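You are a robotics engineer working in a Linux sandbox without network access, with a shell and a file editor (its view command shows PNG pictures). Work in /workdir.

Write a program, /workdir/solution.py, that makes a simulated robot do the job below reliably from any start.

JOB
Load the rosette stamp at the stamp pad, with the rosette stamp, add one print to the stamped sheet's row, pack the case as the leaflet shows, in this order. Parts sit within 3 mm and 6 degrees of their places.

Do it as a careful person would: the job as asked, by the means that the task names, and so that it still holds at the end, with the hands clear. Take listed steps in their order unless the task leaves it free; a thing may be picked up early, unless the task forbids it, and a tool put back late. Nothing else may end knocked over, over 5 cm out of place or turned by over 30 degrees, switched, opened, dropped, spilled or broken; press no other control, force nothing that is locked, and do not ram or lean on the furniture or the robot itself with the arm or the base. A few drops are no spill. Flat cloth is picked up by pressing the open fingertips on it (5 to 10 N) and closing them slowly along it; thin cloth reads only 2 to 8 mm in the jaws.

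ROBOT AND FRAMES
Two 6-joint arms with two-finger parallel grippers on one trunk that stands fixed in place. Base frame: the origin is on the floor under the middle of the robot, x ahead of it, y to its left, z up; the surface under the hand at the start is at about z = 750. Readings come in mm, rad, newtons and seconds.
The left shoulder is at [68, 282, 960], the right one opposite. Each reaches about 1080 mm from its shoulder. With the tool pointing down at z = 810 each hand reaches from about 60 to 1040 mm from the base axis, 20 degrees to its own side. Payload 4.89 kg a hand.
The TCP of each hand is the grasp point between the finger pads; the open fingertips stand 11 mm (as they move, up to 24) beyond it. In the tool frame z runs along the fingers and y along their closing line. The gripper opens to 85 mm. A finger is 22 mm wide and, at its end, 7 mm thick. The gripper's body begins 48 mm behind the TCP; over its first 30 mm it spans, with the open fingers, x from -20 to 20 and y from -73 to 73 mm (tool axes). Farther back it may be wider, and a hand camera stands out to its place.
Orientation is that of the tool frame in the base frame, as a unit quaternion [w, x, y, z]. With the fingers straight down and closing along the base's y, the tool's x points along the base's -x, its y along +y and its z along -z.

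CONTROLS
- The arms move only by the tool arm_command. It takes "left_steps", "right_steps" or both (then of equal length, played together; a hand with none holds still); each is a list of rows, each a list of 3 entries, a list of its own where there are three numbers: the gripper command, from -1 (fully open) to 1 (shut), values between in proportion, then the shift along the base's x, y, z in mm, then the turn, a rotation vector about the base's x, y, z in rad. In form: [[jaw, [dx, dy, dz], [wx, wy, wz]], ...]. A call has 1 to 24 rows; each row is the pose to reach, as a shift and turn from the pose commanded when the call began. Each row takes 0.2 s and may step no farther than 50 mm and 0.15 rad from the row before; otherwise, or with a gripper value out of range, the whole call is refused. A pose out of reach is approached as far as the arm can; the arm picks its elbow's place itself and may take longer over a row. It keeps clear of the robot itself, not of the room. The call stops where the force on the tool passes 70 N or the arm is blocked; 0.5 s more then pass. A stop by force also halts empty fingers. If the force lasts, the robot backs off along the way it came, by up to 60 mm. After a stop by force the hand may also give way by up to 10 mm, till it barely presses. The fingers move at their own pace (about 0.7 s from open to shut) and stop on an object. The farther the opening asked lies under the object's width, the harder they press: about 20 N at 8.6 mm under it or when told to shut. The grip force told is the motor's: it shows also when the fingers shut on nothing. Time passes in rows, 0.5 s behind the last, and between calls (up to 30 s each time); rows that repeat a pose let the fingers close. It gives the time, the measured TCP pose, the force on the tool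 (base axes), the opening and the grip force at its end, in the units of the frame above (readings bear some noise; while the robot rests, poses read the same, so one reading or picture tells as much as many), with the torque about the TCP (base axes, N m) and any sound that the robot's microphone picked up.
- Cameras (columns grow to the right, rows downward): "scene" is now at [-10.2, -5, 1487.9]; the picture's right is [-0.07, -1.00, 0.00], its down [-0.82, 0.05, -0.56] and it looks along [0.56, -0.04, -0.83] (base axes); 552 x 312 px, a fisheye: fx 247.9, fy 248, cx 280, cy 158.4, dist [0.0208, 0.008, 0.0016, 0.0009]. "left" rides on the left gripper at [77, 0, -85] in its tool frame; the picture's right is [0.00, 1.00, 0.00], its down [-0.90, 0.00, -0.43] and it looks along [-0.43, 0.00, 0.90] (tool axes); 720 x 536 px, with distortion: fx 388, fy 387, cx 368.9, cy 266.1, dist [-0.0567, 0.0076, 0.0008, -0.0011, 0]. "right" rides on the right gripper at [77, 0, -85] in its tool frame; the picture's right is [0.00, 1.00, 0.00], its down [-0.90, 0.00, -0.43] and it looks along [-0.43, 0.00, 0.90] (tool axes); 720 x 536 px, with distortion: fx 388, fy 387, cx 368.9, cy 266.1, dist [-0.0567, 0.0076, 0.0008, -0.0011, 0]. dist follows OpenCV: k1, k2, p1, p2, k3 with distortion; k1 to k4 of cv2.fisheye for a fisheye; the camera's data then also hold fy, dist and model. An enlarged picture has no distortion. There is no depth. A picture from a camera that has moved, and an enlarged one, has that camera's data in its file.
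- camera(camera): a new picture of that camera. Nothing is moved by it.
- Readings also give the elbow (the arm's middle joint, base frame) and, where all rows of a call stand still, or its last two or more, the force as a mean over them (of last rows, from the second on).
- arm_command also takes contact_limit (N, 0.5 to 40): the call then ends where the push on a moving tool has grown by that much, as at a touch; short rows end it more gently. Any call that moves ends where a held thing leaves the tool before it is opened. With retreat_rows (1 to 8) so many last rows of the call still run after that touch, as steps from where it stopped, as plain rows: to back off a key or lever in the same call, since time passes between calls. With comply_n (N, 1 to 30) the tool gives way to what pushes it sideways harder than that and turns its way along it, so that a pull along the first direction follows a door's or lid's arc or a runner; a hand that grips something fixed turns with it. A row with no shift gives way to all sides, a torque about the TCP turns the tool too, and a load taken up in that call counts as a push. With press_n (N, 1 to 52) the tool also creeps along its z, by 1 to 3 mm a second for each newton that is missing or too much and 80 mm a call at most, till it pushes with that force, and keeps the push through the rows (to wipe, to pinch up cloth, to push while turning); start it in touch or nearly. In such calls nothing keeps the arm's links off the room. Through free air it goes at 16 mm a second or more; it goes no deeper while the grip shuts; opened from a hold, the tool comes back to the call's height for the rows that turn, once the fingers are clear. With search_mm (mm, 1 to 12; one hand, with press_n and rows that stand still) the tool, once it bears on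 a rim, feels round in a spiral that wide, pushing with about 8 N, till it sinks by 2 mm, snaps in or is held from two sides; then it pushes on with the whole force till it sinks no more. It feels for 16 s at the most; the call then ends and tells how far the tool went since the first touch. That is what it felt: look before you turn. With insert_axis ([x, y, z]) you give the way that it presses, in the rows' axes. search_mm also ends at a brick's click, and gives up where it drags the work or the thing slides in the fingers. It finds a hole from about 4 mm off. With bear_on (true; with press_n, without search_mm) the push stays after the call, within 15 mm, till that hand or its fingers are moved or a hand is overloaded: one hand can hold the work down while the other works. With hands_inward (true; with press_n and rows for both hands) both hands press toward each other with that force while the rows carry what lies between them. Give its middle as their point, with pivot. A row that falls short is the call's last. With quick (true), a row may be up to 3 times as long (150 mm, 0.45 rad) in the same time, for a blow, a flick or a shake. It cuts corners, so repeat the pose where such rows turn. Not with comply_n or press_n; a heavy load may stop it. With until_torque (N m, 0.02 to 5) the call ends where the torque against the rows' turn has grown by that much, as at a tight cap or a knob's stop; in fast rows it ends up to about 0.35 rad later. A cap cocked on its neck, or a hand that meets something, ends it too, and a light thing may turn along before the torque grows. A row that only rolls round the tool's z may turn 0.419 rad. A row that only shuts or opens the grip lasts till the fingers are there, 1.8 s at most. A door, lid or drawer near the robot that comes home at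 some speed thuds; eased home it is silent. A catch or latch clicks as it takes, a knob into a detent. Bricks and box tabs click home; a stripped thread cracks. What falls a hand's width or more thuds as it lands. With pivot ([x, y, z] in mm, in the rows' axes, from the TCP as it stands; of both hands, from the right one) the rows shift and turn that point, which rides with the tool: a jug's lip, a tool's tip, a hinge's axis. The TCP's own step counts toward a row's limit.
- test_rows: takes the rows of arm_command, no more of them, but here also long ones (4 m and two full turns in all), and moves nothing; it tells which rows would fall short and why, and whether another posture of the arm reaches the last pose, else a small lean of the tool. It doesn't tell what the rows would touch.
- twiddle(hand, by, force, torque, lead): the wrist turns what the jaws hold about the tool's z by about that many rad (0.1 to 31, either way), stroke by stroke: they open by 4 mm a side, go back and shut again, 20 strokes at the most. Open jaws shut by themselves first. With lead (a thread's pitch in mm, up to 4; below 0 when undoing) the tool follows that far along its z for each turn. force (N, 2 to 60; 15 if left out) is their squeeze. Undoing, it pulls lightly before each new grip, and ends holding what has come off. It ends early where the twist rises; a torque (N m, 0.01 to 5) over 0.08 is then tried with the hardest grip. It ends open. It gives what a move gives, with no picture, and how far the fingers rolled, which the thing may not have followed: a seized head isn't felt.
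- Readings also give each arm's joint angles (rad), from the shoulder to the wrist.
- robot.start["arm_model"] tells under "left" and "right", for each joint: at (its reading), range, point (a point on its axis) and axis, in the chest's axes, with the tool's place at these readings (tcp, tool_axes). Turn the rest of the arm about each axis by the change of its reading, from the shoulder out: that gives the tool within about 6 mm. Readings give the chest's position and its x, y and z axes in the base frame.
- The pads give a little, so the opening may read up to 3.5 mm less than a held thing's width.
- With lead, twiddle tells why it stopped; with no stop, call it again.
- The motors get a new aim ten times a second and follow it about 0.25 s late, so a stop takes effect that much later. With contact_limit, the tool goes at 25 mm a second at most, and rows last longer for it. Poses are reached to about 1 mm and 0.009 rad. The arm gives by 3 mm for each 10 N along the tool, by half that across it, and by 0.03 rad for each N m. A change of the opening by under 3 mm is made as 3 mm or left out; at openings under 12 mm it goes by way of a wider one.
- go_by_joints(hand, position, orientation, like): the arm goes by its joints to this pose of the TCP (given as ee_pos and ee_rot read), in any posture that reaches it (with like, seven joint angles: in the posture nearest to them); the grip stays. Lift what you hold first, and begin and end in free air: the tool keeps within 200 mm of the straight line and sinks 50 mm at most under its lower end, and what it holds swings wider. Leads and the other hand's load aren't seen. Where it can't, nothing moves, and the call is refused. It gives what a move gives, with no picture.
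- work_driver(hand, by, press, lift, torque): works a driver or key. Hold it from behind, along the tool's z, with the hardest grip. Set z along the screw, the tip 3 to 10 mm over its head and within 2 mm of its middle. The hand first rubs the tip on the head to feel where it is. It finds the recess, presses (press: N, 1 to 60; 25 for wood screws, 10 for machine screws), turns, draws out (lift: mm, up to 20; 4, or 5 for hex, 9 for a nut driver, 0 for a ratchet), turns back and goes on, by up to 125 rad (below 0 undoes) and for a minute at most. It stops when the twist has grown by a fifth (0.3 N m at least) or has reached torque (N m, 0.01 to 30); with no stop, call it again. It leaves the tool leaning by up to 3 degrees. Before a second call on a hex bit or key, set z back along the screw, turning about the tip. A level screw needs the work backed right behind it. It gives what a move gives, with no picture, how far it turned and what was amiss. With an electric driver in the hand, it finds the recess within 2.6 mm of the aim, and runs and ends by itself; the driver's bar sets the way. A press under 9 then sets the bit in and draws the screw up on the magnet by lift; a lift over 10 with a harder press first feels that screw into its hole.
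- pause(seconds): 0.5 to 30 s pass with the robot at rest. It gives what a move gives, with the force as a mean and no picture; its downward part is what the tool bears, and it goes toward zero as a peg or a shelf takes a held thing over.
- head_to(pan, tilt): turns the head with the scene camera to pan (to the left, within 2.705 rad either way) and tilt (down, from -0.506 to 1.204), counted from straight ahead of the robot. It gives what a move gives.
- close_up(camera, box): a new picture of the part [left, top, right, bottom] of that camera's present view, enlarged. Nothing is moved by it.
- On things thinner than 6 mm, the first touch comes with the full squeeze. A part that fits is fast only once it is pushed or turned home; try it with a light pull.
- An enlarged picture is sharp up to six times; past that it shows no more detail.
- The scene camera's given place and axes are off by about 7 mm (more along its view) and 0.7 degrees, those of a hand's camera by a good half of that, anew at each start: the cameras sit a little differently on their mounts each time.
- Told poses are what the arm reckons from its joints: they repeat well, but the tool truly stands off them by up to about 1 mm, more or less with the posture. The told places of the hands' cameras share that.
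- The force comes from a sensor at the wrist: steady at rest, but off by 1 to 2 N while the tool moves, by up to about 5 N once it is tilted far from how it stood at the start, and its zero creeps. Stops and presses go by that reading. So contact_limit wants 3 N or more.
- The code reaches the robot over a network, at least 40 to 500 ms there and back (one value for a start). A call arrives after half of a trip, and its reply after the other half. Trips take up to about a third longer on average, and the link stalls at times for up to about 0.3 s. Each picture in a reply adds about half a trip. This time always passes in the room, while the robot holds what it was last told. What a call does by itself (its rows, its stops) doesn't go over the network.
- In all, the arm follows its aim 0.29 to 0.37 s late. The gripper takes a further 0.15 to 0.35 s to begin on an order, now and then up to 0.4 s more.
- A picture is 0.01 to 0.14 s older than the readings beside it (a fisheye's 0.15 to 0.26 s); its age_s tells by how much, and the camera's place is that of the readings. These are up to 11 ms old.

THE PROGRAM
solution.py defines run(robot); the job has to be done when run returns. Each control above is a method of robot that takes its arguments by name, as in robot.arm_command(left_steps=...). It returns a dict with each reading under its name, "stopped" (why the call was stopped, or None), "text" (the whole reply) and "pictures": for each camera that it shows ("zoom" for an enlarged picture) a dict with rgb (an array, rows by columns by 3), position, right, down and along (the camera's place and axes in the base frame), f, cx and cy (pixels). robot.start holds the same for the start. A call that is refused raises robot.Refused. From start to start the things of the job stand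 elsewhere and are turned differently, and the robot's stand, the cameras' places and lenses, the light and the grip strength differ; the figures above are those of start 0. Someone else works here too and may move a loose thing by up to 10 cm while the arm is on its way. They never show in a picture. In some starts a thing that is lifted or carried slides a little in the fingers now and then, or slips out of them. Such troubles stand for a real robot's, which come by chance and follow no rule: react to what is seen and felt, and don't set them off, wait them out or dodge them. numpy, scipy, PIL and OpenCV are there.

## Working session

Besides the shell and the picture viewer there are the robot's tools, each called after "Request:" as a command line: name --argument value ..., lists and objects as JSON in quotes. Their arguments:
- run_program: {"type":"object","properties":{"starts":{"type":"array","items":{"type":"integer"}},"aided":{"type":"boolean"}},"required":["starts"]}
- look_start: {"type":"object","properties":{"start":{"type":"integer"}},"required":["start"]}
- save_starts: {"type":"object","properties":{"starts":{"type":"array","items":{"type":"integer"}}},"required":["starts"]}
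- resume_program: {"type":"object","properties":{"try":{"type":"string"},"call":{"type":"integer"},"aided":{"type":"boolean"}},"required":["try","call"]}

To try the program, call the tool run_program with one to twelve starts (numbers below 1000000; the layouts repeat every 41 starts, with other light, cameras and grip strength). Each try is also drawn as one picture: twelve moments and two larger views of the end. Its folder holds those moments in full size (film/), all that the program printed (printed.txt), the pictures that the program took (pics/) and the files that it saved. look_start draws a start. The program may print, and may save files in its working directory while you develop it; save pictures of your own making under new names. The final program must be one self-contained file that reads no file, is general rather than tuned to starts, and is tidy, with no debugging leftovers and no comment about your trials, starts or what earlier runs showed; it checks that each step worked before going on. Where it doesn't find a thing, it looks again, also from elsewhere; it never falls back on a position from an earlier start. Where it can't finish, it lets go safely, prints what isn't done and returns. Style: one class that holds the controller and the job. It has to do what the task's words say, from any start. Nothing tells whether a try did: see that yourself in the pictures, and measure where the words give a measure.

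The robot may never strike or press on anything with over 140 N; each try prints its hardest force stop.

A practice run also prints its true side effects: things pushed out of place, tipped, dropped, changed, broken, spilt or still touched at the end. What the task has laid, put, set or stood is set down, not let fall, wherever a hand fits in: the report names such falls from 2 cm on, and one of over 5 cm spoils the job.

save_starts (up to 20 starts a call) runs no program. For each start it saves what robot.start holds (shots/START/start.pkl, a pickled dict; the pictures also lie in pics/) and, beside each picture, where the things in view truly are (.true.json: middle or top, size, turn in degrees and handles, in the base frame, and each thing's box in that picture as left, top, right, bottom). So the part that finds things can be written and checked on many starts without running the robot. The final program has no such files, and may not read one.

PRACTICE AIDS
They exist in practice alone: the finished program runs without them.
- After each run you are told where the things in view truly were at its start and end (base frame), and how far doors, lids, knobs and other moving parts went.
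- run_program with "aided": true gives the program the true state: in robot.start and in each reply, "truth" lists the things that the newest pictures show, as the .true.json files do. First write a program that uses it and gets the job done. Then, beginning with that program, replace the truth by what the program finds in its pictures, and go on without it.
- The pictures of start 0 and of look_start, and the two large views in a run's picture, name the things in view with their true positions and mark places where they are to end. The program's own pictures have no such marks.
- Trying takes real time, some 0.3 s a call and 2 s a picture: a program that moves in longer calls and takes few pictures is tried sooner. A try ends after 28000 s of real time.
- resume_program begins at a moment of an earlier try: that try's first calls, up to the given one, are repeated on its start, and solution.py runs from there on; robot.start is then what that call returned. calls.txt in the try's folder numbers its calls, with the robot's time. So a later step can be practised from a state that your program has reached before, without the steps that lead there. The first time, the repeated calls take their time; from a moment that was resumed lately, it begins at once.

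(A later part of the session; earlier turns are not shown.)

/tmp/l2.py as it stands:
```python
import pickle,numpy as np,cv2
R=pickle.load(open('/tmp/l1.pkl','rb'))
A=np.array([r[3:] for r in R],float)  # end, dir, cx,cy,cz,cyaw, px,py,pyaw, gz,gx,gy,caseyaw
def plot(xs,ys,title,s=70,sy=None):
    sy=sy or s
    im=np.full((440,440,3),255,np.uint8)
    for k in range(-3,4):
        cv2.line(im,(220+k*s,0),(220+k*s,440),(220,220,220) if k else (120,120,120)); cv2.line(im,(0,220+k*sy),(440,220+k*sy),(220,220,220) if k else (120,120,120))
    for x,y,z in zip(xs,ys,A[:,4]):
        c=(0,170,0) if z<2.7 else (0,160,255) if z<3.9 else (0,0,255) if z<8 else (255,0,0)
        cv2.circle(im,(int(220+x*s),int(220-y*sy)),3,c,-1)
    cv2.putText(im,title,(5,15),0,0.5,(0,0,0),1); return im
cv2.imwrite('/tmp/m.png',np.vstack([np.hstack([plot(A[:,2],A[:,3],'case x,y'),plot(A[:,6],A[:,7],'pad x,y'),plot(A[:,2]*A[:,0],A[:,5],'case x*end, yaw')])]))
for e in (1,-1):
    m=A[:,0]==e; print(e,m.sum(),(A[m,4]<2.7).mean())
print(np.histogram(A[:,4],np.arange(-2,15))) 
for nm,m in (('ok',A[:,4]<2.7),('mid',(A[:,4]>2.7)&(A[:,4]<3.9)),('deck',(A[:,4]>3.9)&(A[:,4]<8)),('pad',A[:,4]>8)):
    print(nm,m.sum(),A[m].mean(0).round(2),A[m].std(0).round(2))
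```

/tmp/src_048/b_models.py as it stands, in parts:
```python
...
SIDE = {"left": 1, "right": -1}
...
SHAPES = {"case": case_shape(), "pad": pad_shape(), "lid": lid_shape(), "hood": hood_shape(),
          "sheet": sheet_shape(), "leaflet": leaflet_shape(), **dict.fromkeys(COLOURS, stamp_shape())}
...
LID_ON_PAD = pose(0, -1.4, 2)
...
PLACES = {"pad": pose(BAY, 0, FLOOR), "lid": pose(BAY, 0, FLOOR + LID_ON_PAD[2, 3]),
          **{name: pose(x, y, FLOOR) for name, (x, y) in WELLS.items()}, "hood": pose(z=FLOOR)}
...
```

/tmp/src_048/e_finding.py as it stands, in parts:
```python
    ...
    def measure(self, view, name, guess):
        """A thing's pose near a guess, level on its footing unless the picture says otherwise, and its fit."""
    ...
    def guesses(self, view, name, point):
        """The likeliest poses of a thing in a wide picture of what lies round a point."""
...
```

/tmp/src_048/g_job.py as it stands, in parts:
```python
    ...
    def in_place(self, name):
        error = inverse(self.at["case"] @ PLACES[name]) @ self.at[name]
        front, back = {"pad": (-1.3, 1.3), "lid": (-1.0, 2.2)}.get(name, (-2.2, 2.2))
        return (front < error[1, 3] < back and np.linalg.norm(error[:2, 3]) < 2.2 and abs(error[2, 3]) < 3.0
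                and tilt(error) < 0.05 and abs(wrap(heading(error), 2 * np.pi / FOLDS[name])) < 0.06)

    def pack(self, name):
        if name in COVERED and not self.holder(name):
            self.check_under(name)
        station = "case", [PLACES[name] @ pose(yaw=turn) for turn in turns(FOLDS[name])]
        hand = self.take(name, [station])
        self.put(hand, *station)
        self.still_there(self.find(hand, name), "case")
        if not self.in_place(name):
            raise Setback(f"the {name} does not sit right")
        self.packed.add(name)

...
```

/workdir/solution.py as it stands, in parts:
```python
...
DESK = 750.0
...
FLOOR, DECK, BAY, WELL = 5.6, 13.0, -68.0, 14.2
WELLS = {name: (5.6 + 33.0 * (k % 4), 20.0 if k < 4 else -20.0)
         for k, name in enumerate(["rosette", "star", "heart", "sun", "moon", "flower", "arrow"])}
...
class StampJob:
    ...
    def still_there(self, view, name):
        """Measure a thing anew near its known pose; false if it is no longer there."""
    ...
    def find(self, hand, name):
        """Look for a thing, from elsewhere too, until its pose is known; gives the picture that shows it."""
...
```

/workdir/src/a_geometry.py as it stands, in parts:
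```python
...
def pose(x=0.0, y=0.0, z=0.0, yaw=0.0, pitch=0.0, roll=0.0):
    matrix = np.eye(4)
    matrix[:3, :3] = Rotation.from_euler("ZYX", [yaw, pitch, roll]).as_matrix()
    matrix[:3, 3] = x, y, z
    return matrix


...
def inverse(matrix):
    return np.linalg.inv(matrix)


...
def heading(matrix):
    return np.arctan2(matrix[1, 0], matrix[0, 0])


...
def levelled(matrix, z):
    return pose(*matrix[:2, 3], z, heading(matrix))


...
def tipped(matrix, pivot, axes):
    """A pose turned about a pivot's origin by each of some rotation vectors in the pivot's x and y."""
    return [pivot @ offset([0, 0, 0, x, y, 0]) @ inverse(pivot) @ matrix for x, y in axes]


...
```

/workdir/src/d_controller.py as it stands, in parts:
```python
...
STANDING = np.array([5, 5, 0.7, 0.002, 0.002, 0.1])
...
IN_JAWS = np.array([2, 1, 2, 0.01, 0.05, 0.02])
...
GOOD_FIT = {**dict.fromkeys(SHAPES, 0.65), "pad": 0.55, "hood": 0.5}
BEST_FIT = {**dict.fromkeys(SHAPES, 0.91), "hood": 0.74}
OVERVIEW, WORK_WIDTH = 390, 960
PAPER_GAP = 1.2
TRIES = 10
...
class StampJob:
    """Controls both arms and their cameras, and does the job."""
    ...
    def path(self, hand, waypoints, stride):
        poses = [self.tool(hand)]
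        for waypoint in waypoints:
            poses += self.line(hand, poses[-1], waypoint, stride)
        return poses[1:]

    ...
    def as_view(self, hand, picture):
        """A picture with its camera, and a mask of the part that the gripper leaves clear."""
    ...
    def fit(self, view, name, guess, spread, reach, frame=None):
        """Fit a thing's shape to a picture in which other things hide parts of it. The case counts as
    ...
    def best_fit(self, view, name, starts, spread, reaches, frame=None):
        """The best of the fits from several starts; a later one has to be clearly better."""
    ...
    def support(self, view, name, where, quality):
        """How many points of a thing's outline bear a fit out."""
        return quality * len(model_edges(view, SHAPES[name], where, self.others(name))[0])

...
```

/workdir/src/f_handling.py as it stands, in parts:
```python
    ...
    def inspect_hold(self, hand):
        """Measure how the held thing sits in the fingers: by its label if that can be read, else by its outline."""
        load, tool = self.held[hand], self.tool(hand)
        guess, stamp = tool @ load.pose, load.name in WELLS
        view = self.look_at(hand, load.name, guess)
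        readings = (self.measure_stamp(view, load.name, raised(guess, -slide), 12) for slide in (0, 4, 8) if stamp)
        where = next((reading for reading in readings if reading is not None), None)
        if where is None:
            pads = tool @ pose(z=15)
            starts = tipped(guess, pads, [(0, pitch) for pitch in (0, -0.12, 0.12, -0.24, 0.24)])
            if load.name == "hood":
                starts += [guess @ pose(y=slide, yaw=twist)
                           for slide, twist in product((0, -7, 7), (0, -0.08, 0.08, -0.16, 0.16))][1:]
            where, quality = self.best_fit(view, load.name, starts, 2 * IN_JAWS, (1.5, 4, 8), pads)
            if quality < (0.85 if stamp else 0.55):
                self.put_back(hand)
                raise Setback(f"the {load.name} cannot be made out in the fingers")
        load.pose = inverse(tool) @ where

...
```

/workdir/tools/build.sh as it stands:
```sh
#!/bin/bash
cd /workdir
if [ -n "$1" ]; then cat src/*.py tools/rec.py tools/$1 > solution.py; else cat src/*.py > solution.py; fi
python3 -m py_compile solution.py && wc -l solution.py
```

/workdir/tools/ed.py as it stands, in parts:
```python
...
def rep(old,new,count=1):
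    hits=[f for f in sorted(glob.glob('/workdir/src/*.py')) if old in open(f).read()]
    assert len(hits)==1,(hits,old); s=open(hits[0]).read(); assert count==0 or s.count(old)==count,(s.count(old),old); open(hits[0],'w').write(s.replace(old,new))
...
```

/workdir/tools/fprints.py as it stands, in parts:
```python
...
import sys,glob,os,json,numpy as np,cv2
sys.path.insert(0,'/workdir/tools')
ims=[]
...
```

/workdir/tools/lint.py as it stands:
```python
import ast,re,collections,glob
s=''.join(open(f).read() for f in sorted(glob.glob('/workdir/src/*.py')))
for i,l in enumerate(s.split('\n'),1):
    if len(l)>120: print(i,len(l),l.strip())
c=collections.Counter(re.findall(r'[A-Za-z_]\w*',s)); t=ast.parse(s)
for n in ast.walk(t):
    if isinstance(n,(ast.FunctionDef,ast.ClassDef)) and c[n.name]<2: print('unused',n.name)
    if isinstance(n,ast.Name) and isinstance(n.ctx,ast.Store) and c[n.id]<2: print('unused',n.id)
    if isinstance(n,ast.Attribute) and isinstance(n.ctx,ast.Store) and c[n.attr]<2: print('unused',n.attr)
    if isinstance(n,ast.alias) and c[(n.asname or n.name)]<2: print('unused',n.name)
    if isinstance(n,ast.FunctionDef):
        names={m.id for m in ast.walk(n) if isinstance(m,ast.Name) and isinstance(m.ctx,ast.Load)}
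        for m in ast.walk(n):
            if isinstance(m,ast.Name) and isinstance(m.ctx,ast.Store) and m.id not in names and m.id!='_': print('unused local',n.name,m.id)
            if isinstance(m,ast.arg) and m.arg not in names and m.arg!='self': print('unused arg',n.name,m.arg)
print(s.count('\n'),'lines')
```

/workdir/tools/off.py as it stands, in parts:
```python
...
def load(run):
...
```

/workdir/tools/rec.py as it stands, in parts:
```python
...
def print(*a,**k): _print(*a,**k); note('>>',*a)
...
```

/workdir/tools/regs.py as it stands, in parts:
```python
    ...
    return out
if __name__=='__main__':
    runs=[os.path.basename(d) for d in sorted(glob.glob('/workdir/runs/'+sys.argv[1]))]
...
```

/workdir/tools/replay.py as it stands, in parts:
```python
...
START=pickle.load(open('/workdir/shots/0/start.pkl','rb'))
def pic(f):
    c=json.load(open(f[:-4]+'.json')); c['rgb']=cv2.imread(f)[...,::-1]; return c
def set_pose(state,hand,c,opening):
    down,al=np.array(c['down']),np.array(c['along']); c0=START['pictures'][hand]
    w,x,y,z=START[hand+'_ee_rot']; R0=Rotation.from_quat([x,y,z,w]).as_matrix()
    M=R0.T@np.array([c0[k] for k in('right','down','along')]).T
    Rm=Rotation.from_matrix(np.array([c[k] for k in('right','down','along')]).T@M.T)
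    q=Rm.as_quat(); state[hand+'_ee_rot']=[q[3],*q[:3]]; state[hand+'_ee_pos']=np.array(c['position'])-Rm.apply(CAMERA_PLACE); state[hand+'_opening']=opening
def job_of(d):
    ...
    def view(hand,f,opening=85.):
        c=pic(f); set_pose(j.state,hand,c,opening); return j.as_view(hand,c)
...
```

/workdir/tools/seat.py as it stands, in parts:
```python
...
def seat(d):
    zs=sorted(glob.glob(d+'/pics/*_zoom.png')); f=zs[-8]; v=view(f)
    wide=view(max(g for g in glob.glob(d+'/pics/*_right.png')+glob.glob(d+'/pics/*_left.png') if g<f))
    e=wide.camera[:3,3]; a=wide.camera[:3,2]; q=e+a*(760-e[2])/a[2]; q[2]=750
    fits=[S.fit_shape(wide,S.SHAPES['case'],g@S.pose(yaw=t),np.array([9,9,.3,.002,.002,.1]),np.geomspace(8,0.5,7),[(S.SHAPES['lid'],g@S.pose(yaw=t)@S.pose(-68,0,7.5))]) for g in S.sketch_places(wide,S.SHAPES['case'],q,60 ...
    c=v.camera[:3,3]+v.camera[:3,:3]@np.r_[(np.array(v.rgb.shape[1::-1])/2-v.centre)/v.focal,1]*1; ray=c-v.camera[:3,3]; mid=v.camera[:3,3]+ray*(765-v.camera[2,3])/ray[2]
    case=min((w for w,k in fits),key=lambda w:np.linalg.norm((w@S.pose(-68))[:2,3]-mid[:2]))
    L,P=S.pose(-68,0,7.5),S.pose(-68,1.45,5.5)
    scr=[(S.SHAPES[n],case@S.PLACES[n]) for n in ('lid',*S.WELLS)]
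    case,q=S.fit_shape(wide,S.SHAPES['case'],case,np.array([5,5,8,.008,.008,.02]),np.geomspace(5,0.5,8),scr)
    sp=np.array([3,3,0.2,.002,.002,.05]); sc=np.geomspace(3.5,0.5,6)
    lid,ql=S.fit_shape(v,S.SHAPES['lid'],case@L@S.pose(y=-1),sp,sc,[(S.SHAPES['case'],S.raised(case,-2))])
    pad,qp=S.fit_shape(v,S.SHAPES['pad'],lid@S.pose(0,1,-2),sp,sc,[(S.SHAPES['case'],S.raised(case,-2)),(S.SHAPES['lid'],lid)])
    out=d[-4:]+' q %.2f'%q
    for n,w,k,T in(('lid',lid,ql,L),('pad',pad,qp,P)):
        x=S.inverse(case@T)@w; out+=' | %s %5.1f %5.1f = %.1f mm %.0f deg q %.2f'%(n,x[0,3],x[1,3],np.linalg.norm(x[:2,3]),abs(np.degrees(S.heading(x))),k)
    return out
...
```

```bash
cd /workdir; cat > /tmp/h.py <<'E'
import sys; sys.path.insert(0,'/workdir/tools')
from replay import *
from multiprocessing import Pool
def cases(d):
    out=[]
    try: j=job_of(d)
    except Exception as e: print(d,repr(e)); return out
    fs=sorted(glob.glob(d+'/pics/*_right.png')+glob.glob(d+'/pics/*_left.png')); num=lambda f:int(os.path.basename(f).split('_')[0])
    fs.sort(key=num)
    for a,b in zip(fs,fs[1:]):
        if num(b)==num(a)+1 and num(a)>300 and np.linalg.norm(np.subtract(pic(a)['position'],pic(b)['position']))<1 and 915<pic(a)['position'][2]<962:
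            hand=b.split('_')[-1][:-4]; v=j.view(hand,b,21.5); tool=j.tool(hand)
            guess=min((tool@inverse(g) for g in SHAPES['hood'].grips),key=tilt)
            if abs(guess[2,3]-792)>6: continue
            out.append((b,hand,j.optics[hand].copy(),j.gains[hand],guess,j.at['case'].copy()))
    return out
if __name__=='__main__':
    ds=[d for p in('035','037','038','039','045','048') for d in sorted(glob.glob('/workdir/runs/%s_*'%p))]
    with Pool(4) as p: r=sum(p.map(cases,ds),[])
    pickle.dump(r,open('/tmp/hoods.pkl','wb')); print(len(r))
E
nproc; time OMP_NUM_THREADS=1 python3 /tmp/h.py
cat > /tmp/h2.py <<'E'
import sys; sys.path.insert(0,'/workdir/tools')
from replay import *
from multiprocessing import Pool
D=pickle.load(open('/tmp/hoods.pkl','rb'))
def setup(k):
    f,hand,op,g,guess,case=D[k]
    class R: Refused=Exception; start=START
    j=StampJob(R()); j.optics[hand]=op; j.gains[hand]=g; c=pic(f); set_pose(j.state,hand,c,21.5); v=j.as_view(hand,c)
    j.at['case']=case
    return j,v,j.tool(hand),guess
def one(k):
    j,v,tool,guess=setup(k); pads=tool@pose(z=15)
    starts=tipped(guess,pads,[(0,p) for p in (0,-.12,.12,-.24,.24)])
    starts += [guess @ pose(y=slide, yaw=twist) for slide, twist in product((0, -7, 7), (0, -0.08, 0.08, -0.16, 0.16))][1:]
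    w,q=j.best_fit(v,'hood',starts,2*IN_JAWS,(1.5,4,8),pads); e=inverse(guess)@w
    return '%3d %s q %.2f %s %s lum %.0f'%(k,D[k][0][14:],q,e[:3,3].round(1),Rotation.from_matrix(e[:3,:3]).as_rotvec().round(3),v.rgb.mean())
if __name__=='__main__':
    with Pool(4) as p: print('\n'.join(p.map(one,range(len(D)))))
E
time OMP_NUM_THREADS=1 python3 /tmp/h2.py | sed 's/pics.//; s/_start/ /' | sort -k5 -n | head -40
```

```text
2
78
 67 048 1063/435_right.png q 0.46 [-0.4  0.1 -0.1] [0.004 0.002 0.005] lum 69
 66 048 1063/408_right.png q 0.49 [-0.9  0.5  0.1] [0.007 0.008 0.006] lum 66
 65 048 1063/381_right.png q 0.51 [-0.7  0.8 -0.2] [ 0.001 -0.001  0.001] lum 64
 68 048 1063/462_right.png q 0.52 [ 0.7 -0.4  0.5] [-0.01   0.001  0.003] lum 64
 69 048 1063/489_right.png q 0.52 [ 1.  -0.2  0.1] [-0.007  0.     0.004] lum 56
 64 048 1063/353_right.png q 0.53 [ 0.5 -0.7  0.6] [-0.02  -0.001  0.002] lum 63
 70 048 1063/516_right.png q 0.53 [-0.6  0.3 -0.3] [-0.004  0.002  0.003] lum 60
 71 048 1063/543_right.png q 0.53 [ 0.5 -0.5  0.4] [-0.008  0.     0.003] lum 66
  4 035 1004/373_right.png q 0.56 [-0.5  0.2  0.6] [-0.009  0.002 -0.006] lum 69
 26 038 1027/347_right.png q 0.56 [ 0.  -0.5  0.8] [-0.019  0.005 -0.007] lum 51
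 10 035 1010/368_right.png q 0.58 [-0.7 -0.3 -0.5] [-0.002  0.005 -0.003] lum 69
 47 045 1048/439_right.png q 0.59 [-0.6 -0.3  0.7] [-0.001  0.003 -0.006] lum 67
 46 045 1047/355_right.png q 0.62 [ 0.7 -0.2 -1. ] [ 0.002  0.002 -0.008] lum 71
 53 045 1054/369_right.png q 0.63 [-0.5 -0.7  0.3] [-0.    -0.002 -0.001] lum 68
 72 048 1063/571_left.png q 0.63 [0.3 0.6 0.1] [ 0.003 -0.003  0.004] lum 77
 13 037 1013/384_right.png q 0.64 [ 0.6 -0.2  0.6] [0.007 0.001 0.   ] lum 86
 20 037 1020/349_right.png q 0.64 [ 0.5 -0.6  0.4] [-0.002  0.007  0.009] lum 57
 22 037 1023/356_right.png q 0.64 [ 0.3 -0.5  0.5] [-0.006  0.004 -0.003] lum 66
 52 045 1053/362_right.png q 0.64 [-0.2 -0.2  0.3] [-0.004  0.006 -0.003] lum 78
 62 048 1061/367_right.png q 0.64 [-0.9 -0.6  0.1] [-0.003  0.002 -0.002] lum 62
  5 035 1005/368_right.png q 0.65 [ 0.3 -1.   0.1] [-0.004 -0.002  0.001] lum 80
 29 038 1030/372_right.png q 0.65 [-1.2 -1.   0.4] [ 0.002  0.    -0.002] lum 60
 39 039 1040/381_right.png q 0.65 [ 0.6  0.1 -0.1] [-0.013  0.005  0.003] lum 75
 73 048 1064/374_right.png q 0.65 [ 0.   0.2 -1.5] [-0.006  0.007  0.049] lum 84
 74 048 1065/379_right.png q 0.65 [0.5 0.9 0.4] [ 0.004  0.006 -0.006] lum 61
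 75 048 1066/359_right.png q 0.65 [-0.8 -0.2 -0.2] [-0.001  0.002  0.007] lum 71
 24 038 1024/443_right.png q 0.66 [-0.3 -0.2  0.7] [0.001 0.007 0.002] lum 70
  2 035 1002/346_right.png q 0.67 [ 0.6 -0.1  0.1] [-0.     0.006  0.005] lum 74
 21 037 1022/406_right.png q 0.67 [-0.9 -1.2 -0.3] [-0.008  0.002 -0.011] lum 96
 30 038 1031/360_right.png q 0.67 [-0.6 -1.9  0.2] [-0.021 -0.003  0.007] lum 63
 76 048 1067/401_right.png q 0.67 [ 0.3 -0.7  0.7] [ 0.001 -0.004  0.003] lum 85
  6 035 1006/381_right.png q 0.68 [ 0.3 -0.2 -0.4] [0.001 0.006 0.002] lum 69
  7 035 1007/385_right.png q 0.68 [-0.4  0.1  0.6] [-0.003  0.002  0.007] lum 78
 16 037 1016/365_right.png q 0.68 [-0.2 -0.1 -0. ] [ 0.    -0.003 -0.001] lum 77
 32 038 1033/386_right.png q 0.68 [ 0.6 -0.4  0.1] [-0.012  0.01   0.01 ] lum 90
 38 039 1039/361_right.png q 0.68 [-0.3 -1.2  0.3] [-0.019  0.004 -0.   ] lum 64
 49 045 1050/348_right.png q 0.68 [-0.6 -0.7  0. ] [-0.002  0.004 -0.006] lum 93
  9 035 1009/367_right.png q 0.69 [-0.5 -0.1 -0. ] [-0.007  0.    -0.001] lum 84
 18 037 1018/388_right.png q 0.69 [ 0.5  0.2 -0.3] [-0.003  0.002 -0.001] lum 58
 37 039 1038/370_right.png q 0.69 [ 0.3 -0.5 -0.1] [-0.007  0.002  0.005] lum 50
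real	3m4.788s
user	5m58.043s
sys	0m3.005s

real	2m3.099s
user	3m59.681s
sys	0m0.909s
```

```bash
cd /workdir; cat > /tmp/h3.py <<'E'
import sys; sys.path.insert(0,'/workdir/tools'); sys.path.insert(0,'/tmp')
from h2 import *
def wrong(k):
    j,v,tool,guess=setup(k); pads=tool@pose(z=15); out=[]
    for tw,sl in((.07,0),(.15,0),(-.3,0),(0,9)):
        w,q=j.fit(v,'hood',guess@pose(y=sl,yaw=tw),2*IN_JAWS,1.5,pads); e=inverse(guess)@w
        out.append('%.2f(%.2f)'%(q,heading(e)))
    return '%d '%k+' '.join(out)
with Pool(2) as p: print('\n'.join(p.map(wrong,range(0,78,6))))
# the standing hood in the grainy camera
d='/workdir/runs/048_start1063'; j=job_of(d)
for n in (360,372,387,400,414,442,469,496,523,550,562):
    v=j.view('right',d+'/pics/%d_right.png'%n); e=v.camera[:3,3]; a=v.camera[:3,2]; q=e+a*(760-e[2])/a[2]; q[2]=750
    g=j.guesses(v,'hood',q); r=max((j.measure(v,'hood',x) for x in g),key=lambda f:f[1]); print(n,r[0][:3,3].round(),'%.2f'%r[1],end=' | '); H=r[0]
    if n==372: H0=H
print()
for n in (374,402,429,456,483,510,537):
    v=j.view('right',d+'/pics/%d_right.png'%n,31.); print(n,'%.2f'%j.best_fit(v,'hood',[levelled(H0,750)],STANDING,(2.5,4,7))[1],end=' | ')
E
OMP_NUM_THREADS=1 python3 /tmp/h3.py; grep -h "Trying again" runs/0{35,37,38,39,45,48}_*/printed.txt | sed 's/rosette\|star\|heart\|sun\|moon\|flower\|arrow/STAMP/' | sort | uniq -c | sort -rn
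```

```text
0 0.20(0.08) 0.15(0.15) 0.00(-0.30) 0.43(0.01)
6 0.24(0.07) 0.12(0.15) 0.09(-0.30) 0.43(0.01)
12 0.33(0.06) 0.13(0.15) 0.13(-0.30) 0.51(0.01)
18 0.24(0.07) 0.13(0.15) 0.00(-0.30) 0.44(0.01)
24 0.25(0.07) 0.13(0.15) 0.11(-0.30) 0.33(0.00)
30 0.27(0.07) 0.18(0.15) 0.13(-0.30) 0.23(-0.01)
36 0.27(0.06) 0.15(0.15) 0.10(-0.30) 0.42(0.01)
42 0.22(0.07) 0.15(0.15) 0.00(-0.30) 0.44(0.01)
48 0.25(0.07) 0.14(0.14) 0.00(-0.30) 0.58(-0.00)
54 0.25(0.07) 0.14(0.15) 0.10(-0.30) 0.50(-0.00)
60 0.21(0.07) 0.12(0.15) 0.07(-0.30) 0.38(0.00)
66 0.22(0.06) 0.17(0.15) 0.13(-0.30) 0.27(-0.00)
72 0.20(0.08) 0.14(0.16) 0.08(-0.30) 0.58(-0.00)
360 [ 733. -161.  751.] 0.85 | 372 [ 733. -161.  751.] 0.86 | 387 [ 733. -160.  751.] 0.86 | 400 [ 733. -160.  751.] 0.87 | 414 [ 733. -160.  751.] 0.87 | 442 [ 734. -160.  751.] 0.85 | 469 [ 734. -158.  751.] 0.84 | 496 [ 734. -158.  751.] 0.85 | 523 [ 734. -157.  751.] 0.86 | 550 [ 734. -158.  751.] 0.84 | 562 [ 734. -158.  751.] 0.87 | 
374 0.82 | 402 0.80 | 429 0.82 | 456 0.72 | 483 0.71 | 510 0.85 | 537 0.84 |      17 Trying again: the STAMP is nowhere to be seen.
     10 Trying again: the pad slipped out of the fingers.
      9 Trying again: the STAMP slipped out of the fingers.
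      8 Trying again: the hood cannot be made out in the fingers.
      5 Trying again: the lid does not sit right.
      5 Trying again: the fingers did not close on the STAMP.
      4 Trying again: the pad is not where it was seen.
      3 Trying again: the sheet has been moved.
      3 Trying again: the lid slipped out of the fingers.
      2 Trying again: the STAMP is not where it was seen.
      1 Trying again: the views of the case do not agree.
      1 Trying again: the stamp does not stand in the row.
      1 Trying again: the lid is not where it was seen.
      1 Trying again: the lid does not go into its place.
      1 Trying again: the hood slipped out of the fingers.
```

```bash
cd /workdir; cat > /tmp/l.py <<'E'
import sys; sys.path.insert(0,'/workdir/tools')
from replay import *
from multiprocessing import Pool
def one(d):
    j=job_of(d); out=[]; num=lambda f:int(os.path.basename(f).split('_')[0])
    fs=sorted(glob.glob(d+'/pics/*.png'),key=num); case0=j.at['case'].copy(); hand='left'
    for f in fs:
        if not f.endswith('zoom.png'):
            if 'scene' not in f: hand=f.split('_')[-1][:-4]
            continue
        if num(f)<170: continue
        c=json.load(open(f[:-4]+'.json')); p=np.array(c['position'])
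        ray=np.array(c['along'])+np.array(c['right'])*(360-c['cx'])/c['f']+np.array(c['down'])*(268-c['cy'])/c['f']; q=p+ray*(764-p[2])/ray[2]
        if np.linalg.norm((case0@PLACES['lid'])[:2,3]-q[:2])>22 or p[2]<900: continue
        best=None
        for h in SIDE:
            v=j.view(h,f); j.at={'case':case0}; j.packed={'pad'}; j.at['pad']=case0@PLACES['pad']
            lid,ql=j.fit(v,'lid',case0@PLACES['lid'],STANDING,7)
            if best is None or (h==hand)*0.1+ql>best[0]: best=((h==hand)*0.1+ql,v,lid,ql)
        _,v,lid,ql=best
        if ql<0.65: continue
        j.at['lid']=lid
        pad,qp=j.fit(v,'pad',lid@inverse(LID_ON_PAD),STANDING,3.5)
        r=inverse(pad)@lid; e=inverse(case0@PLACES['lid'])@lid
        out.append('%s %d lid %s q %.2f | on pad %s q %.2f n %d'%(d[-13:-10]+' '+d[-4:],num(f),e[:3,3].round(1),ql,r[:3,3].round(1),qp,j.support(v,'pad',pad,1)))
    return '\n'.join(out)
ds=[d for p in('048','045') for d in sorted(glob.glob('/workdir/runs/%s_*'%p))]
with Pool(2) as p: print('\n'.join(p.map(one,ds)))
E
time OMP_NUM_THREADS=1 python3 /tmp/l.py
```

```text
048 1055 190 lid [ 3.8  5.3 -0. ] q 0.79 | on pad [ 0.  -1.4  2. ] q 0.00 n 66
048 1055 220 lid [0.1 0.2 0.6] q 0.99 | on pad [-0.3 -0.9  2. ] q 1.00 n 62
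048 1055 358 lid [-0.3  1.8 -0.3] q 0.76 | on pad [-0.5 -1.3  2. ] q 0.97 n 65
048 1056 186 lid [ 4.9 -3.8  1.7] q 0.91 | on pad [ 1.1 -2.2  2. ] q 0.78 n 76
048 1056 193 lid [-4.2 -3.2 -0. ] q 0.82 | on pad [-1.  -5.2  2. ] q 0.00 n 63
048 1056 213 lid [-0.3  0.4  0.9] q 1.00 | on pad [ 0.3 -0.7  2. ] q 0.84 n 77
048 1056 349 lid [0.6 0.6 0.7] q 1.00 | on pad [ 0.3 -0.5  2. ] q 0.80 n 71
048 1059 180 lid [ 2.8  0.3 -0.4] q 0.70 | on pad [3.1 0.5 2. ] q 1.00 n 61
048 1059 200 lid [ 0.3 -0.4  0.7] q 0.98 | on pad [-0.3 -0.8  2. ] q 1.00 n 63
048 1059 330 lid [-0.6 -1.1  0.9] q 0.99 | on pad [-0.2 -0.9  2. ] q 0.98 n 67
048 1060 176 lid [ 1.2 -1.7 -1.2] q 0.79 | on pad [ 1.  -5.8  2. ] q 0.00 n 70
048 1060 182 lid [-0.7  1.7 -0.3] q 0.66 | on pad [ 0.  -1.4  2. ] q 0.00 n 67
048 1060 203 lid [-0.5  0.5  0.6] q 0.98 | on pad [-0.9 -0.8  2. ] q 0.98 n 61
048 1060 347 lid [-0.1  1.8  1. ] q 0.97 | on pad [-0.8 -0.9  2. ] q 0.97 n 63
048 1061 192 lid [ 2.3 -0.4  0. ] q 0.66 | on pad [ 1.3 -0.7  2. ] q 0.97 n 66
048 1061 212 lid [0.1 0.7 0.7] q 0.97 | on pad [-0.8 -0.9  2. ] q 1.00 n 62
048 1061 349 lid [ 2.1 -0.5  0.5] q 1.00 | on pad [-0.8 -0.9  2. ] q 0.98 n 63
048 1062 181 lid [-7.6  1.1 -0. ] q 0.87 | on pad [-0.5  1.6  2. ] q 0.00 n 64
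048 1062 201 lid [ 1.1 -0.8  2.1] q 1.00 | on pad [0.9 0.5 2. ] q 0.98 n 114
048 1062 204 lid [-1.9 -0.1 -0. ] q 0.67 | on pad [ 1.3 -1.   2. ] q 0.99 n 136
048 1062 209 lid [ 0.3 -0.5  2.3] q 0.81 | on pad [0.8 0.2 2. ] q 0.96 n 136
048 1062 226 lid [ 2.9  0.5 -0. ] q 0.83 | on pad [2.  1.6 2. ] q 0.94 n 70
048 1062 246 lid [ 0.8 -1.7  0.4] q 0.99 | on pad [-0.2 -1.7  2. ] q 0.99 n 118
048 1062 382 lid [ 0.2 -1.5  0.7] q 1.00 | on pad [-0.2 -1.6  2. ] q 1.00 n 71
048 1063 184 lid [-2.9  6.2  0.1] q 0.78 | on pad [-0.1 -1.4  2. ] q 0.00 n 66
048 1063 204 lid [0.2 0.9 0.5] q 0.97 | on pad [ 0.4 -0.8  2. ] q 1.00 n 63
048 1063 335 lid [-0.6  0.6  0.9] q 0.99 | on pad [ 0.4 -0.9  2. ] q 0.99 n 69
048 1063 363 lid [-0.4  0.7  0.8] q 0.99 | on pad [ 0.5 -0.9  2. ] q 1.00 n 69
048 1063 390 lid [-0.5  0.5  0.9] q 0.99 | on pad [ 0.4 -0.9  2. ] q 0.99 n 69
048 1063 417 lid [-0.6  0.6  1. ] q 0.98 | on pad [ 0.4 -0.9  2. ] q 0.99 n 69
048 1063 445 lid [-0.6  0.6  0.8] q 0.98 | on pad [ 0.4 -0.9  2. ] q 0.98 n 69
048 1063 472 lid [-0.7  0.5  1. ] q 0.99 | on pad [ 0.5 -0.9  2. ] q 1.00 n 69
048 1063 499 lid [-0.3  0.6  0.7] q 0.99 | on pad [ 0.4 -0.9  2. ] q 0.98 n 69
048 1063 526 lid [-0.7  0.6  0.8] q 0.98 | on pad [ 0.5 -0.9  2. ] q 1.00 n 69
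048 1063 553 lid [-0.6  0.5  0.9] q 0.99 | on pad [ 0.4 -0.9  2. ] q 0.98 n 69
048 1064 176 lid [ 1.2 -1.6  0.6] q 0.68 | on pad [ 1.1 -0.1  2. ] q 0.97 n 61
048 1064 210 lid [-0.2 -0.3  2.2] q 0.99 | on pad [-0.9  0.7  2. ] q 0.98 n 61
048 1064 354 lid [ 2.8  0.7 -0.1] q 0.89 | on pad [-1.6  1.3  2. ] q 0.97 n 73
048 1064 356 lid [-0.  -1.4  2.3] q 0.99 | on pad [-0.9  0.7  2. ] q 0.95 n 61
048 1065 202 lid [0.1 1.3 0. ] q 0.70 | on pad [1.5 1.5 2. ] q 0.92 n 70
048 1065 229 lid [ 0.7 -0.   0.6] q 0.99 | on pad [ 0.6 -1.1  2. ] q 0.97 n 117
048 1065 361 lid [0.8 0.3 0.9] q 0.99 | on pad [ 0.5 -1.   2. ] q 0.99 n 72
048 1066 177 lid [-2.1  6.   1.2] q 0.67 | on pad [ 0.  -1.4  2. ] q 0.00 n 64
048 1066 184 lid [-5.5 -4.2 -0.1] q 0.70 | on pad [-1.  -2.5  2. ] q 0.92 n 63
048 1066 204 lid [-0.   0.2  0.5] q 0.99 | on pad [-0.6 -0.8  2. ] q 0.97 n 63
048 1066 341 lid [ 0.3 -0.1  0.8] q 0.99 | on pad [-0.5 -0.8  2. ] q 0.97 n 64
048 1067 218 lid [ 3.1  2.1 -0.1] q 0.85 | on pad [2.5 0.1 2. ] q 1.00 n 62
048 1067 238 lid [-0.5  0.9  0.5] q 0.98 | on pad [-0.6 -0.8  2. ] q 0.99 n 63
048 1067 383 lid [-0.   1.3  0.5] q 0.98 | on pad [-0.4 -0.9  2. ] q 0.97 n 65
048 1068 173 lid [-1.3  1.1 -0.2] q 0.91 | on pad [ 0.  -3.1  2. ] q 0.00 n 66
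048 1068 180 lid [2.6 0.4 0. ] q 0.81 | on pad [3.1 0.5 2. ] q 1.00 n 61
048 1068 213 lid [ 0.3 -0.2  2.1] q 0.98 | on pad [-0.3  2.   2.5] q 0.99 n 113
048 1068 216 lid [-0.5 -0.3  2.3] q 1.00 | on pad [0.  1.9 2.6] q 1.00 n 95
048 1068 220 lid [-0.5 -0.2  2.3] q 0.99 | on pad [-0.2  2.   2.5] q 1.00 n 111
048 1068 223 lid [-2.9  2.9  0.6] q 0.84 | on pad [-1.5 -1.4  2. ] q 0.00 n 61
048 1068 238 lid [ 2.4 -0.8 -0.2] q 0.71 | on pad [3.1 0.6 2. ] q 1.00 n 61
048 1068 258 lid [ 0.1 -0.8  0.8] q 0.99 | on pad [-0.5 -0.8  2. ] q 0.97 n 63
048 1068 387 lid [-0.6 -0.6  1.2] q 0.99 | on pad [-0.4 -0.8  2. ] q 1.00 n 65
045 1047 200 lid [ 0.4 -1.5  0.6] q 0.99 | on pad [-0.7 -1.4  2. ] q 1.00 n 62
045 1047 337 lid [ 0.4 -1.   0.7] q 1.00 | on pad [-0.7 -1.5  2. ] q 0.98 n 63
045 1048 184 lid [ 2.2  1.3 -0. ] q 0.82 | on pad [2.3 1.7 2. ] q 0.94 n 66
045 1048 222 lid [-1.6 -3.9  0.8] q 1.00 | on pad [ 0.3 -1.4  2.1] q 0.94 n 117
045 1048 224 lid [-1.6 -4.1  1. ] q 1.00 | on pad [ 0.2 -1.4  2. ] q 0.95 n 117
045 1048 228 lid [-1.6 -4.   0.9] q 1.00 | on pad [ 0.3 -1.5  2.1] q 0.81 n 117
045 1048 230 lid [-1.5 -4.8  1. ] q 1.00 | on pad [ 0.3 -1.2  2. ] q 1.00 n 64
045 1048 246 lid [ 1.6  0.1 -0.1] q 0.81 | on pad [1.1 1.2 2. ] q 0.84 n 70
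045 1048 282 lid [-1.6 -1.8  1.2] q 0.98 | on pad [ 0.7 -0.6  2. ] q 0.97 n 116
045 1048 421 lid [-1.7 -1.7  0.7] q 0.90 | on pad [ 0.1 -0.5  2. ] q 1.00 n 70
045 1049 183 lid [3.4 5.8 0. ] q 0.77 | on pad [ 0.  -1.4  2. ] q 0.00 n 66
045 1049 202 lid [ 0.1 -1.3  0.7] q 0.99 | on pad [ 0.4 -1.3  2. ] q 1.00 n 63
045 1049 357 lid [ 1.  -0.4  1.3] q 1.00 | on pad [ 0.5 -1.3  2. ] q 1.00 n 70
045 1050 181 lid [ 2.5  0.1 -0.3] q 0.74 | on pad [3.1 0.5 2. ] q 1.00 n 61
045 1050 200 lid [-0.1 -2.2  0.6] q 1.00 | on pad [-0.3 -1.1  2. ] q 1.00 n 64
045 1050 330 lid [-0.8 -2.1  1. ] q 1.00 | on pad [-0.2 -1.1  2. ] q 1.00 n 66
045 1051 183 lid [ 2.7  1.5 -0.1] q 0.75 | on pad [3.1 0.6 2. ] q 1.00 n 61
045 1051 202 lid [ 1.  -0.3  0.6] q 1.00 | on pad [ 0.5 -0.8  2. ] q 1.00 n 63
045 1051 349 lid [ 0.4 -0.   0.6] q 0.99 | on pad [ 0.5 -0.9  2. ] q 1.00 n 70
045 1052 182 lid [ 0.2 -1.3 -0.6] q 0.71 | on pad [-1.  -1.6  2. ] q 0.94 n 62
045 1052 189 lid [3.5 5.6 0. ] q 0.77 | on pad [-0.  -1.1  2. ] q 0.00 n 66
045 1052 208 lid [ 0.6 -1.2  1. ] q 1.00 | on pad [ 0.3 -1.1  2. ] q 1.00 n 64
045 1052 345 lid [0.6 0.2 0.7] q 0.87 | on pad [ 0.2 -1.2  2. ] q 1.00 n 69
045 1053 180 lid [-6.5 -1.9 -0.1] q 0.73 | on pad [0.1 0.5 2. ] q 0.80 n 65
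045 1053 207 lid [ 0.5 -1.2  0.4] q 1.00 | on pad [-0.1 -1.4  2. ] q 1.00 n 64
045 1053 344 lid [ 1.1 -1.9  1. ] q 1.00 | on pad [-0.  -1.5  2. ] q 0.99 n 70
045 1054 178 lid [ 3.9 -0.2  0.9] q 0.87 | on pad [ 2.8 -0.2  2. ] q 1.00 n 58
045 1054 185 lid [ 2.9  4.7 -0. ] q 0.74 | on pad [0.3 0.9 2. ] q 0.85 n 63
045 1054 204 lid [ 0.3 -1.2  0.4] q 0.99 | on pad [-0.8 -1.1  2. ] q 1.00 n 63
045 1054 351 lid [ 0.5 -0.4  0.8] q 0.94 | on pad [-0.8 -1.4  2. ] q 1.00 n 64
045 1055 305 lid [ 2.3 -3.5  0.7] q 0.99 | on pad [-0.1 -1.1  2. ] q 1.00 n 62
045 1055 439 lid [ 2.6 -2.5  0.5] q 1.00 | on pad [-0.  -1.1  2. ] q 1.00 n 67
045 1056 173 lid [ 6.  -3.3  1.9] q 0.91 | on pad [ 0.1 -2.2  2. ] q 0.76 n 76
045 1056 180 lid [-3.6 -3.2  0.1] q 0.85 | on pad [-1.  -4.9  2. ] q 0.00 n 79
045 1056 207 lid [ 0.6 -2.7  0.9] q 1.00 | on pad [-0.4 -1.2  2. ] q 0.86 n 78
045 1056 344 lid [ 0.8 -2.5  0.6] q 0.99 | on pad [-0.2 -0.6  2. ] q 0.89 n 69
045 1057 179 lid [-4.5 -0.6 -0.6] q 0.86 | on pad [-0.  -1.7  2. ] q 0.00 n 65
045 1057 185 lid [1.7 6.  0.1] q 0.75 | on pad [ 0.  -1.4  2. ] q 0.00 n 66
045 1057 214 lid [-1.3 -1.5  0.5] q 0.65 | on pad [-0.3 -1.2  2. ] q 0.95 n 64
045 1057 240 lid [-5.   3.5  0.1] q 0.80 | on pad [-0.5 -3.   2. ] q 0.91 n 65
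045 1057 257 lid [-2.9 -0.7  1.5] q 1.00 | on pad [-0.2 -0.9  2. ] q 0.99 n 63
045 1057 394 lid [-3.2  0.   0.9] q 0.98 | on pad [-0.3 -0.9  2. ] q 1.00 n 65
045 1058 183 lid [3.  2.4 0. ] q 0.82 | on pad [3.2 0.6 2. ] q 1.00 n 61
045 1058 210 lid [-0.3 -0.9  0.4] q 0.99 | on pad [-0.3 -1.4  2. ] q 1.00 n 64
045 1058 347 lid [-0.2  0.1  0.8] q 0.99 | on pad [-0.2 -1.4  2. ] q 0.99 n 68
real	1m17.854s
user	2m29.803s
sys	0m1.519s
```

```bash
cd /workdir; cat tools/ed.py; cat > /tmp/e.py <<'E'
from ed import *
rep('d_controller.py','''BEST_FIT = {**dict.fromkeys(SHAPES, 0.91), "hood": 0.74}
''','''BEST_FIT = {**dict.fromkeys(SHAPES, 0.91), "hood": 0.74}
HELD_FIT = {**dict.fromkeys(WELLS, 0.85), "pad": 0.55, "lid": 0.55, "hood": 0.4}
''')
rep('f_handling.py','''            if quality < (0.85 if stamp else 0.55):''','''            if quality < HELD_FIT[load.name]:''')
rep('g_job.py','''    def pack(self, name):
''','''    def rides_on_pad(self, view):
        """Whether the lid lies on the pad's rim instead of round it, going by the pad's back wall behind the lid."""
        guess = levelled(self.at["lid"] @ inverse(LID_ON_PAD), DESK + FLOOR)
        pad, quality = self.fit(view, "pad", guess, STANDING, 3.5)
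        error = inverse(pad @ LID_ON_PAD) @ self.at["lid"]
        return quality > 0.7 and error[1, 3] + error[2, 3] > 3.0

    def pack(self, name):
''')
rep('g_job.py','''        self.still_there(self.find(hand, name), "case")
        if not self.in_place(name):
''','''        view = self.find(hand, name)
        self.still_there(view, "case")
        if not self.in_place(name) or (name == "lid" and self.rides_on_pad(view)):
''')
E
cd tools && PYTHONPATH=. python3 /tmp/e.py; cd ..; tools/build.sh; wc -l solution.py
python3 - <<'E'
s=open('/tmp/l.py').read()
s=s.replace("pad,qp=j.fit(v,'pad',lid@inverse(LID_ON_PAD),STANDING,3.5)","pad,qp=j.fit(v,'pad',levelled(lid@inverse(LID_ON_PAD),755.6),STANDING,3.5)")
s=s.replace("r=inverse(pad)@lid;","r=inverse(pad@LID_ON_PAD)@lid;").replace("if ql<0.65: continue","if ql<0.93: continue")
s=s.replace("out.append('%s %d lid %s q %.2f | on pad %s q %.2f n %d'%(d[-13:-10]+' '+d[-4:],num(f),e[:3,3].round(1),ql,r[:3,3].round(1),qp,j.support(v,'pad',pad,1)))","out.append('%.1f %s/%d q%.2f %s'%(r[1,3]+r[2,3],d[-4:],num(f),qp,'RIDES' if j.rides_on_pad(v) else ''))")
s=s.replace("('048','045')","('048','045','039','038')")
open('/tmp/l2.py','w').write(s)
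E
OMP_NUM_THREADS=1 python3 /tmp/l2.py | grep . | sort -n > /tmp/l2.txt; wc -l /tmp/l2.txt; head -3 /tmp/l2.txt; tail -24 /tmp/l2.txt
```

```text
import glob
def rep(old,new,count=1):
    hits=[f for f in sorted(glob.glob('/workdir/src/*.py')) if old in open(f).read()]
    assert len(hits)==1,(hits,old); s=open(hits[0]).read(); assert count==0 or s.count(old)==count,(s.count(old),old); open(hits[0],'w').write(s.replace(old,new))
def block(start,end,new):
    "replace from start up to (not including) end; end None = end of file"
    hits=[f for f in sorted(glob.glob('/workdir/src/*.py')) if start in open(f).read()]
    assert len(hits)==1,(hits,start); s=open(hits[0]).read(); a=s.index(start); b=len(s) if end is None else s.index(end,a+1); open(hits[0],'w').write(s[:a]+new+s[b:])
1505 solution.py
1505 solution.py
0 /tmp/l2.txtTraceback (most recent call last):
  File "/tmp/e.py", line 2, in <module>
    rep('d_controller.py','''BEST_FIT = {**dict.fromkeys(SHAPES, 0.91), "hood": 0.74}
    ~~~^^^^^^^^^^^^^^^^^^^^^^^^^^^^^^^^^^^^^^^^^^^^^^^^^^^^^^^^^^^^^^^^^^^^^^^^^^^^^^
    ''','''BEST_FIT = {**dict.fromkeys(SHAPES, 0.91), "hood": 0.74}
    ^^^^^^^^^^^^^^^^^^^^^^^^^^^^^^^^^^^^^^^^^^^^^^^^^^^^^^^^^^^^^^^
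    HELD_FIT = {**dict.fromkeys(WELLS, 0.85), "pad": 0.55, "lid": 0.55, "hood": 0.4}
    ^^^^^^^^^^^^^^^^^^^^^^^^^^^^^^^^^^^^^^^^^^^^^^^^^^^^^^^^^^^^^^^^^^^^^^^^^^^^^^^^
    ''')
    ^^^^
  File "/workdir/tools/ed.py", line 4, in rep
    assert len(hits)==1,(hits,old); s=open(hits[0]).read(); assert count==0 or s.count(old)==count,(s.count(old),old); open(hits[0],'w').write(s.replace(old,new))
           ^^^^^^^^^^^^
AssertionError: ([], 'd_controller.py')
multiprocessing.pool.RemoteTraceback: 
"""
Traceback (most recent call last):
  File "/tmp/l2.py", line 25, in one
    out.append('%.1f %s/%d q%.2f %s'%(r[1,3]+r[2,3],d[-4:],num(f),qp,'RIDES' if j.rides_on_pad(v) else ''))
                                                                                ^^^^^^^^^^^^^^
AttributeError: 'StampJob' object has no attribute 'rides_on_pad'
"""

The above exception was the direct cause of the following exception:

Traceback (most recent call last):
  File "/tmp/l2.py", line 28, in <module>
    with Pool(2) as p: print('\n'.join(p.map(one,ds)))
                                       ~~~~~^^^^^^^^
AttributeError: 'StampJob' object has no attribute 'rides_on_pad'
```

```bash
cd /workdir; sed -i "s/^rep('[a-z]_[a-z]*\.py',/rep(/" /tmp/e.py; cd tools && PYTHONPATH=. python3 /tmp/e.py; cd ..; tools/build.sh; python3 tools/lint.py; diff solution.py runs/048_start1063/solution.py
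OMP_NUM_THREADS=1 python3 /tmp/l2.py | grep . | sort -n > /tmp/l2.txt; wc -l /tmp/l2.txt; head -3 /tmp/l2.txt; tail -24 /tmp/l2.txt
```

```text
1514 solution.py
unused __init__
1514 lines
626d625
< HELD_FIT = {**dict.fromkeys(WELLS, 0.85), "pad": 0.55, "lid": 0.55, "hood": 0.4}
1203c1202
<             if quality < HELD_FIT[load.name]:
---
>             if quality < (0.85 if stamp else 0.55):
1430,1436d1428
<     def rides_on_pad(self, view):
<         """Whether the lid lies on the pad's rim instead of round it, going by the pad's back wall behind the lid."""
<         guess = levelled(self.at["lid"] @ inverse(LID_ON_PAD), DESK + FLOOR)
<         pad, quality = self.fit(view, "pad", guess, STANDING, 3.5)
<         error = inverse(pad @ LID_ON_PAD) @ self.at["lid"]
<         return quality > 0.7 and error[1, 3] + error[2, 3] > 3.0
< 
1443,1445c1435,1436
<         view = self.find(hand, name)
<         self.still_there(view, "case")
<         if not self.in_place(name) or (name == "lid" and self.rides_on_pad(view)):
---
>         self.still_there(self.find(hand, name), "case")
>         if not self.in_place(name):
110 /tmp/l2.txt
-0.1 1062/246 q0.99 
-0.0 1036/203 q1.00 
0.1 1053/207 q1.00 
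1.2 1063/472 q1.00 
1.2 1063/553 q0.98 
1.2 1065/361 q1.00 
1.2 1067/383 q0.98 
1.3 1056/207 q0.84 
1.3 1057/257 q0.97 
1.3 1060/347 q0.97 
1.3 1066/341 q0.98 
1.3 1067/238 q0.97 
1.4 1068/387 q0.99 
1.5 1024/425 q1.00 
1.5 1056/213 q0.85 
1.6 1056/349 q0.79 
1.7 1056/344 q0.88 
2.1 1048/282 q0.99 
2.4 1024/237 q0.95 
2.5 1024/243 q0.93 
3.6 1064/210 q0.98 RIDES
3.6 1064/356 q0.98 RIDES
3.7 1062/201 q0.98 RIDES
4.2 1024/233 q0.95 RIDES
5.0 1068/213 q1.00 RIDES
5.2 1068/216 q1.00 RIDES
5.2 1068/220 q0.98 RIDES
```

```bash
cd /workdir; sed -i 's/error\[1, 3\] + error\[2, 3\] > 3.0/error[1, 3] + error[2, 3] > 2.8/' src/g_job.py; tools/build.sh; python3 tools/lint.py; rm -rf /tmp/src_049; cp -r src /tmp/src_049
```

```text
1514 solution.py
unused __init__
1514 lines
```

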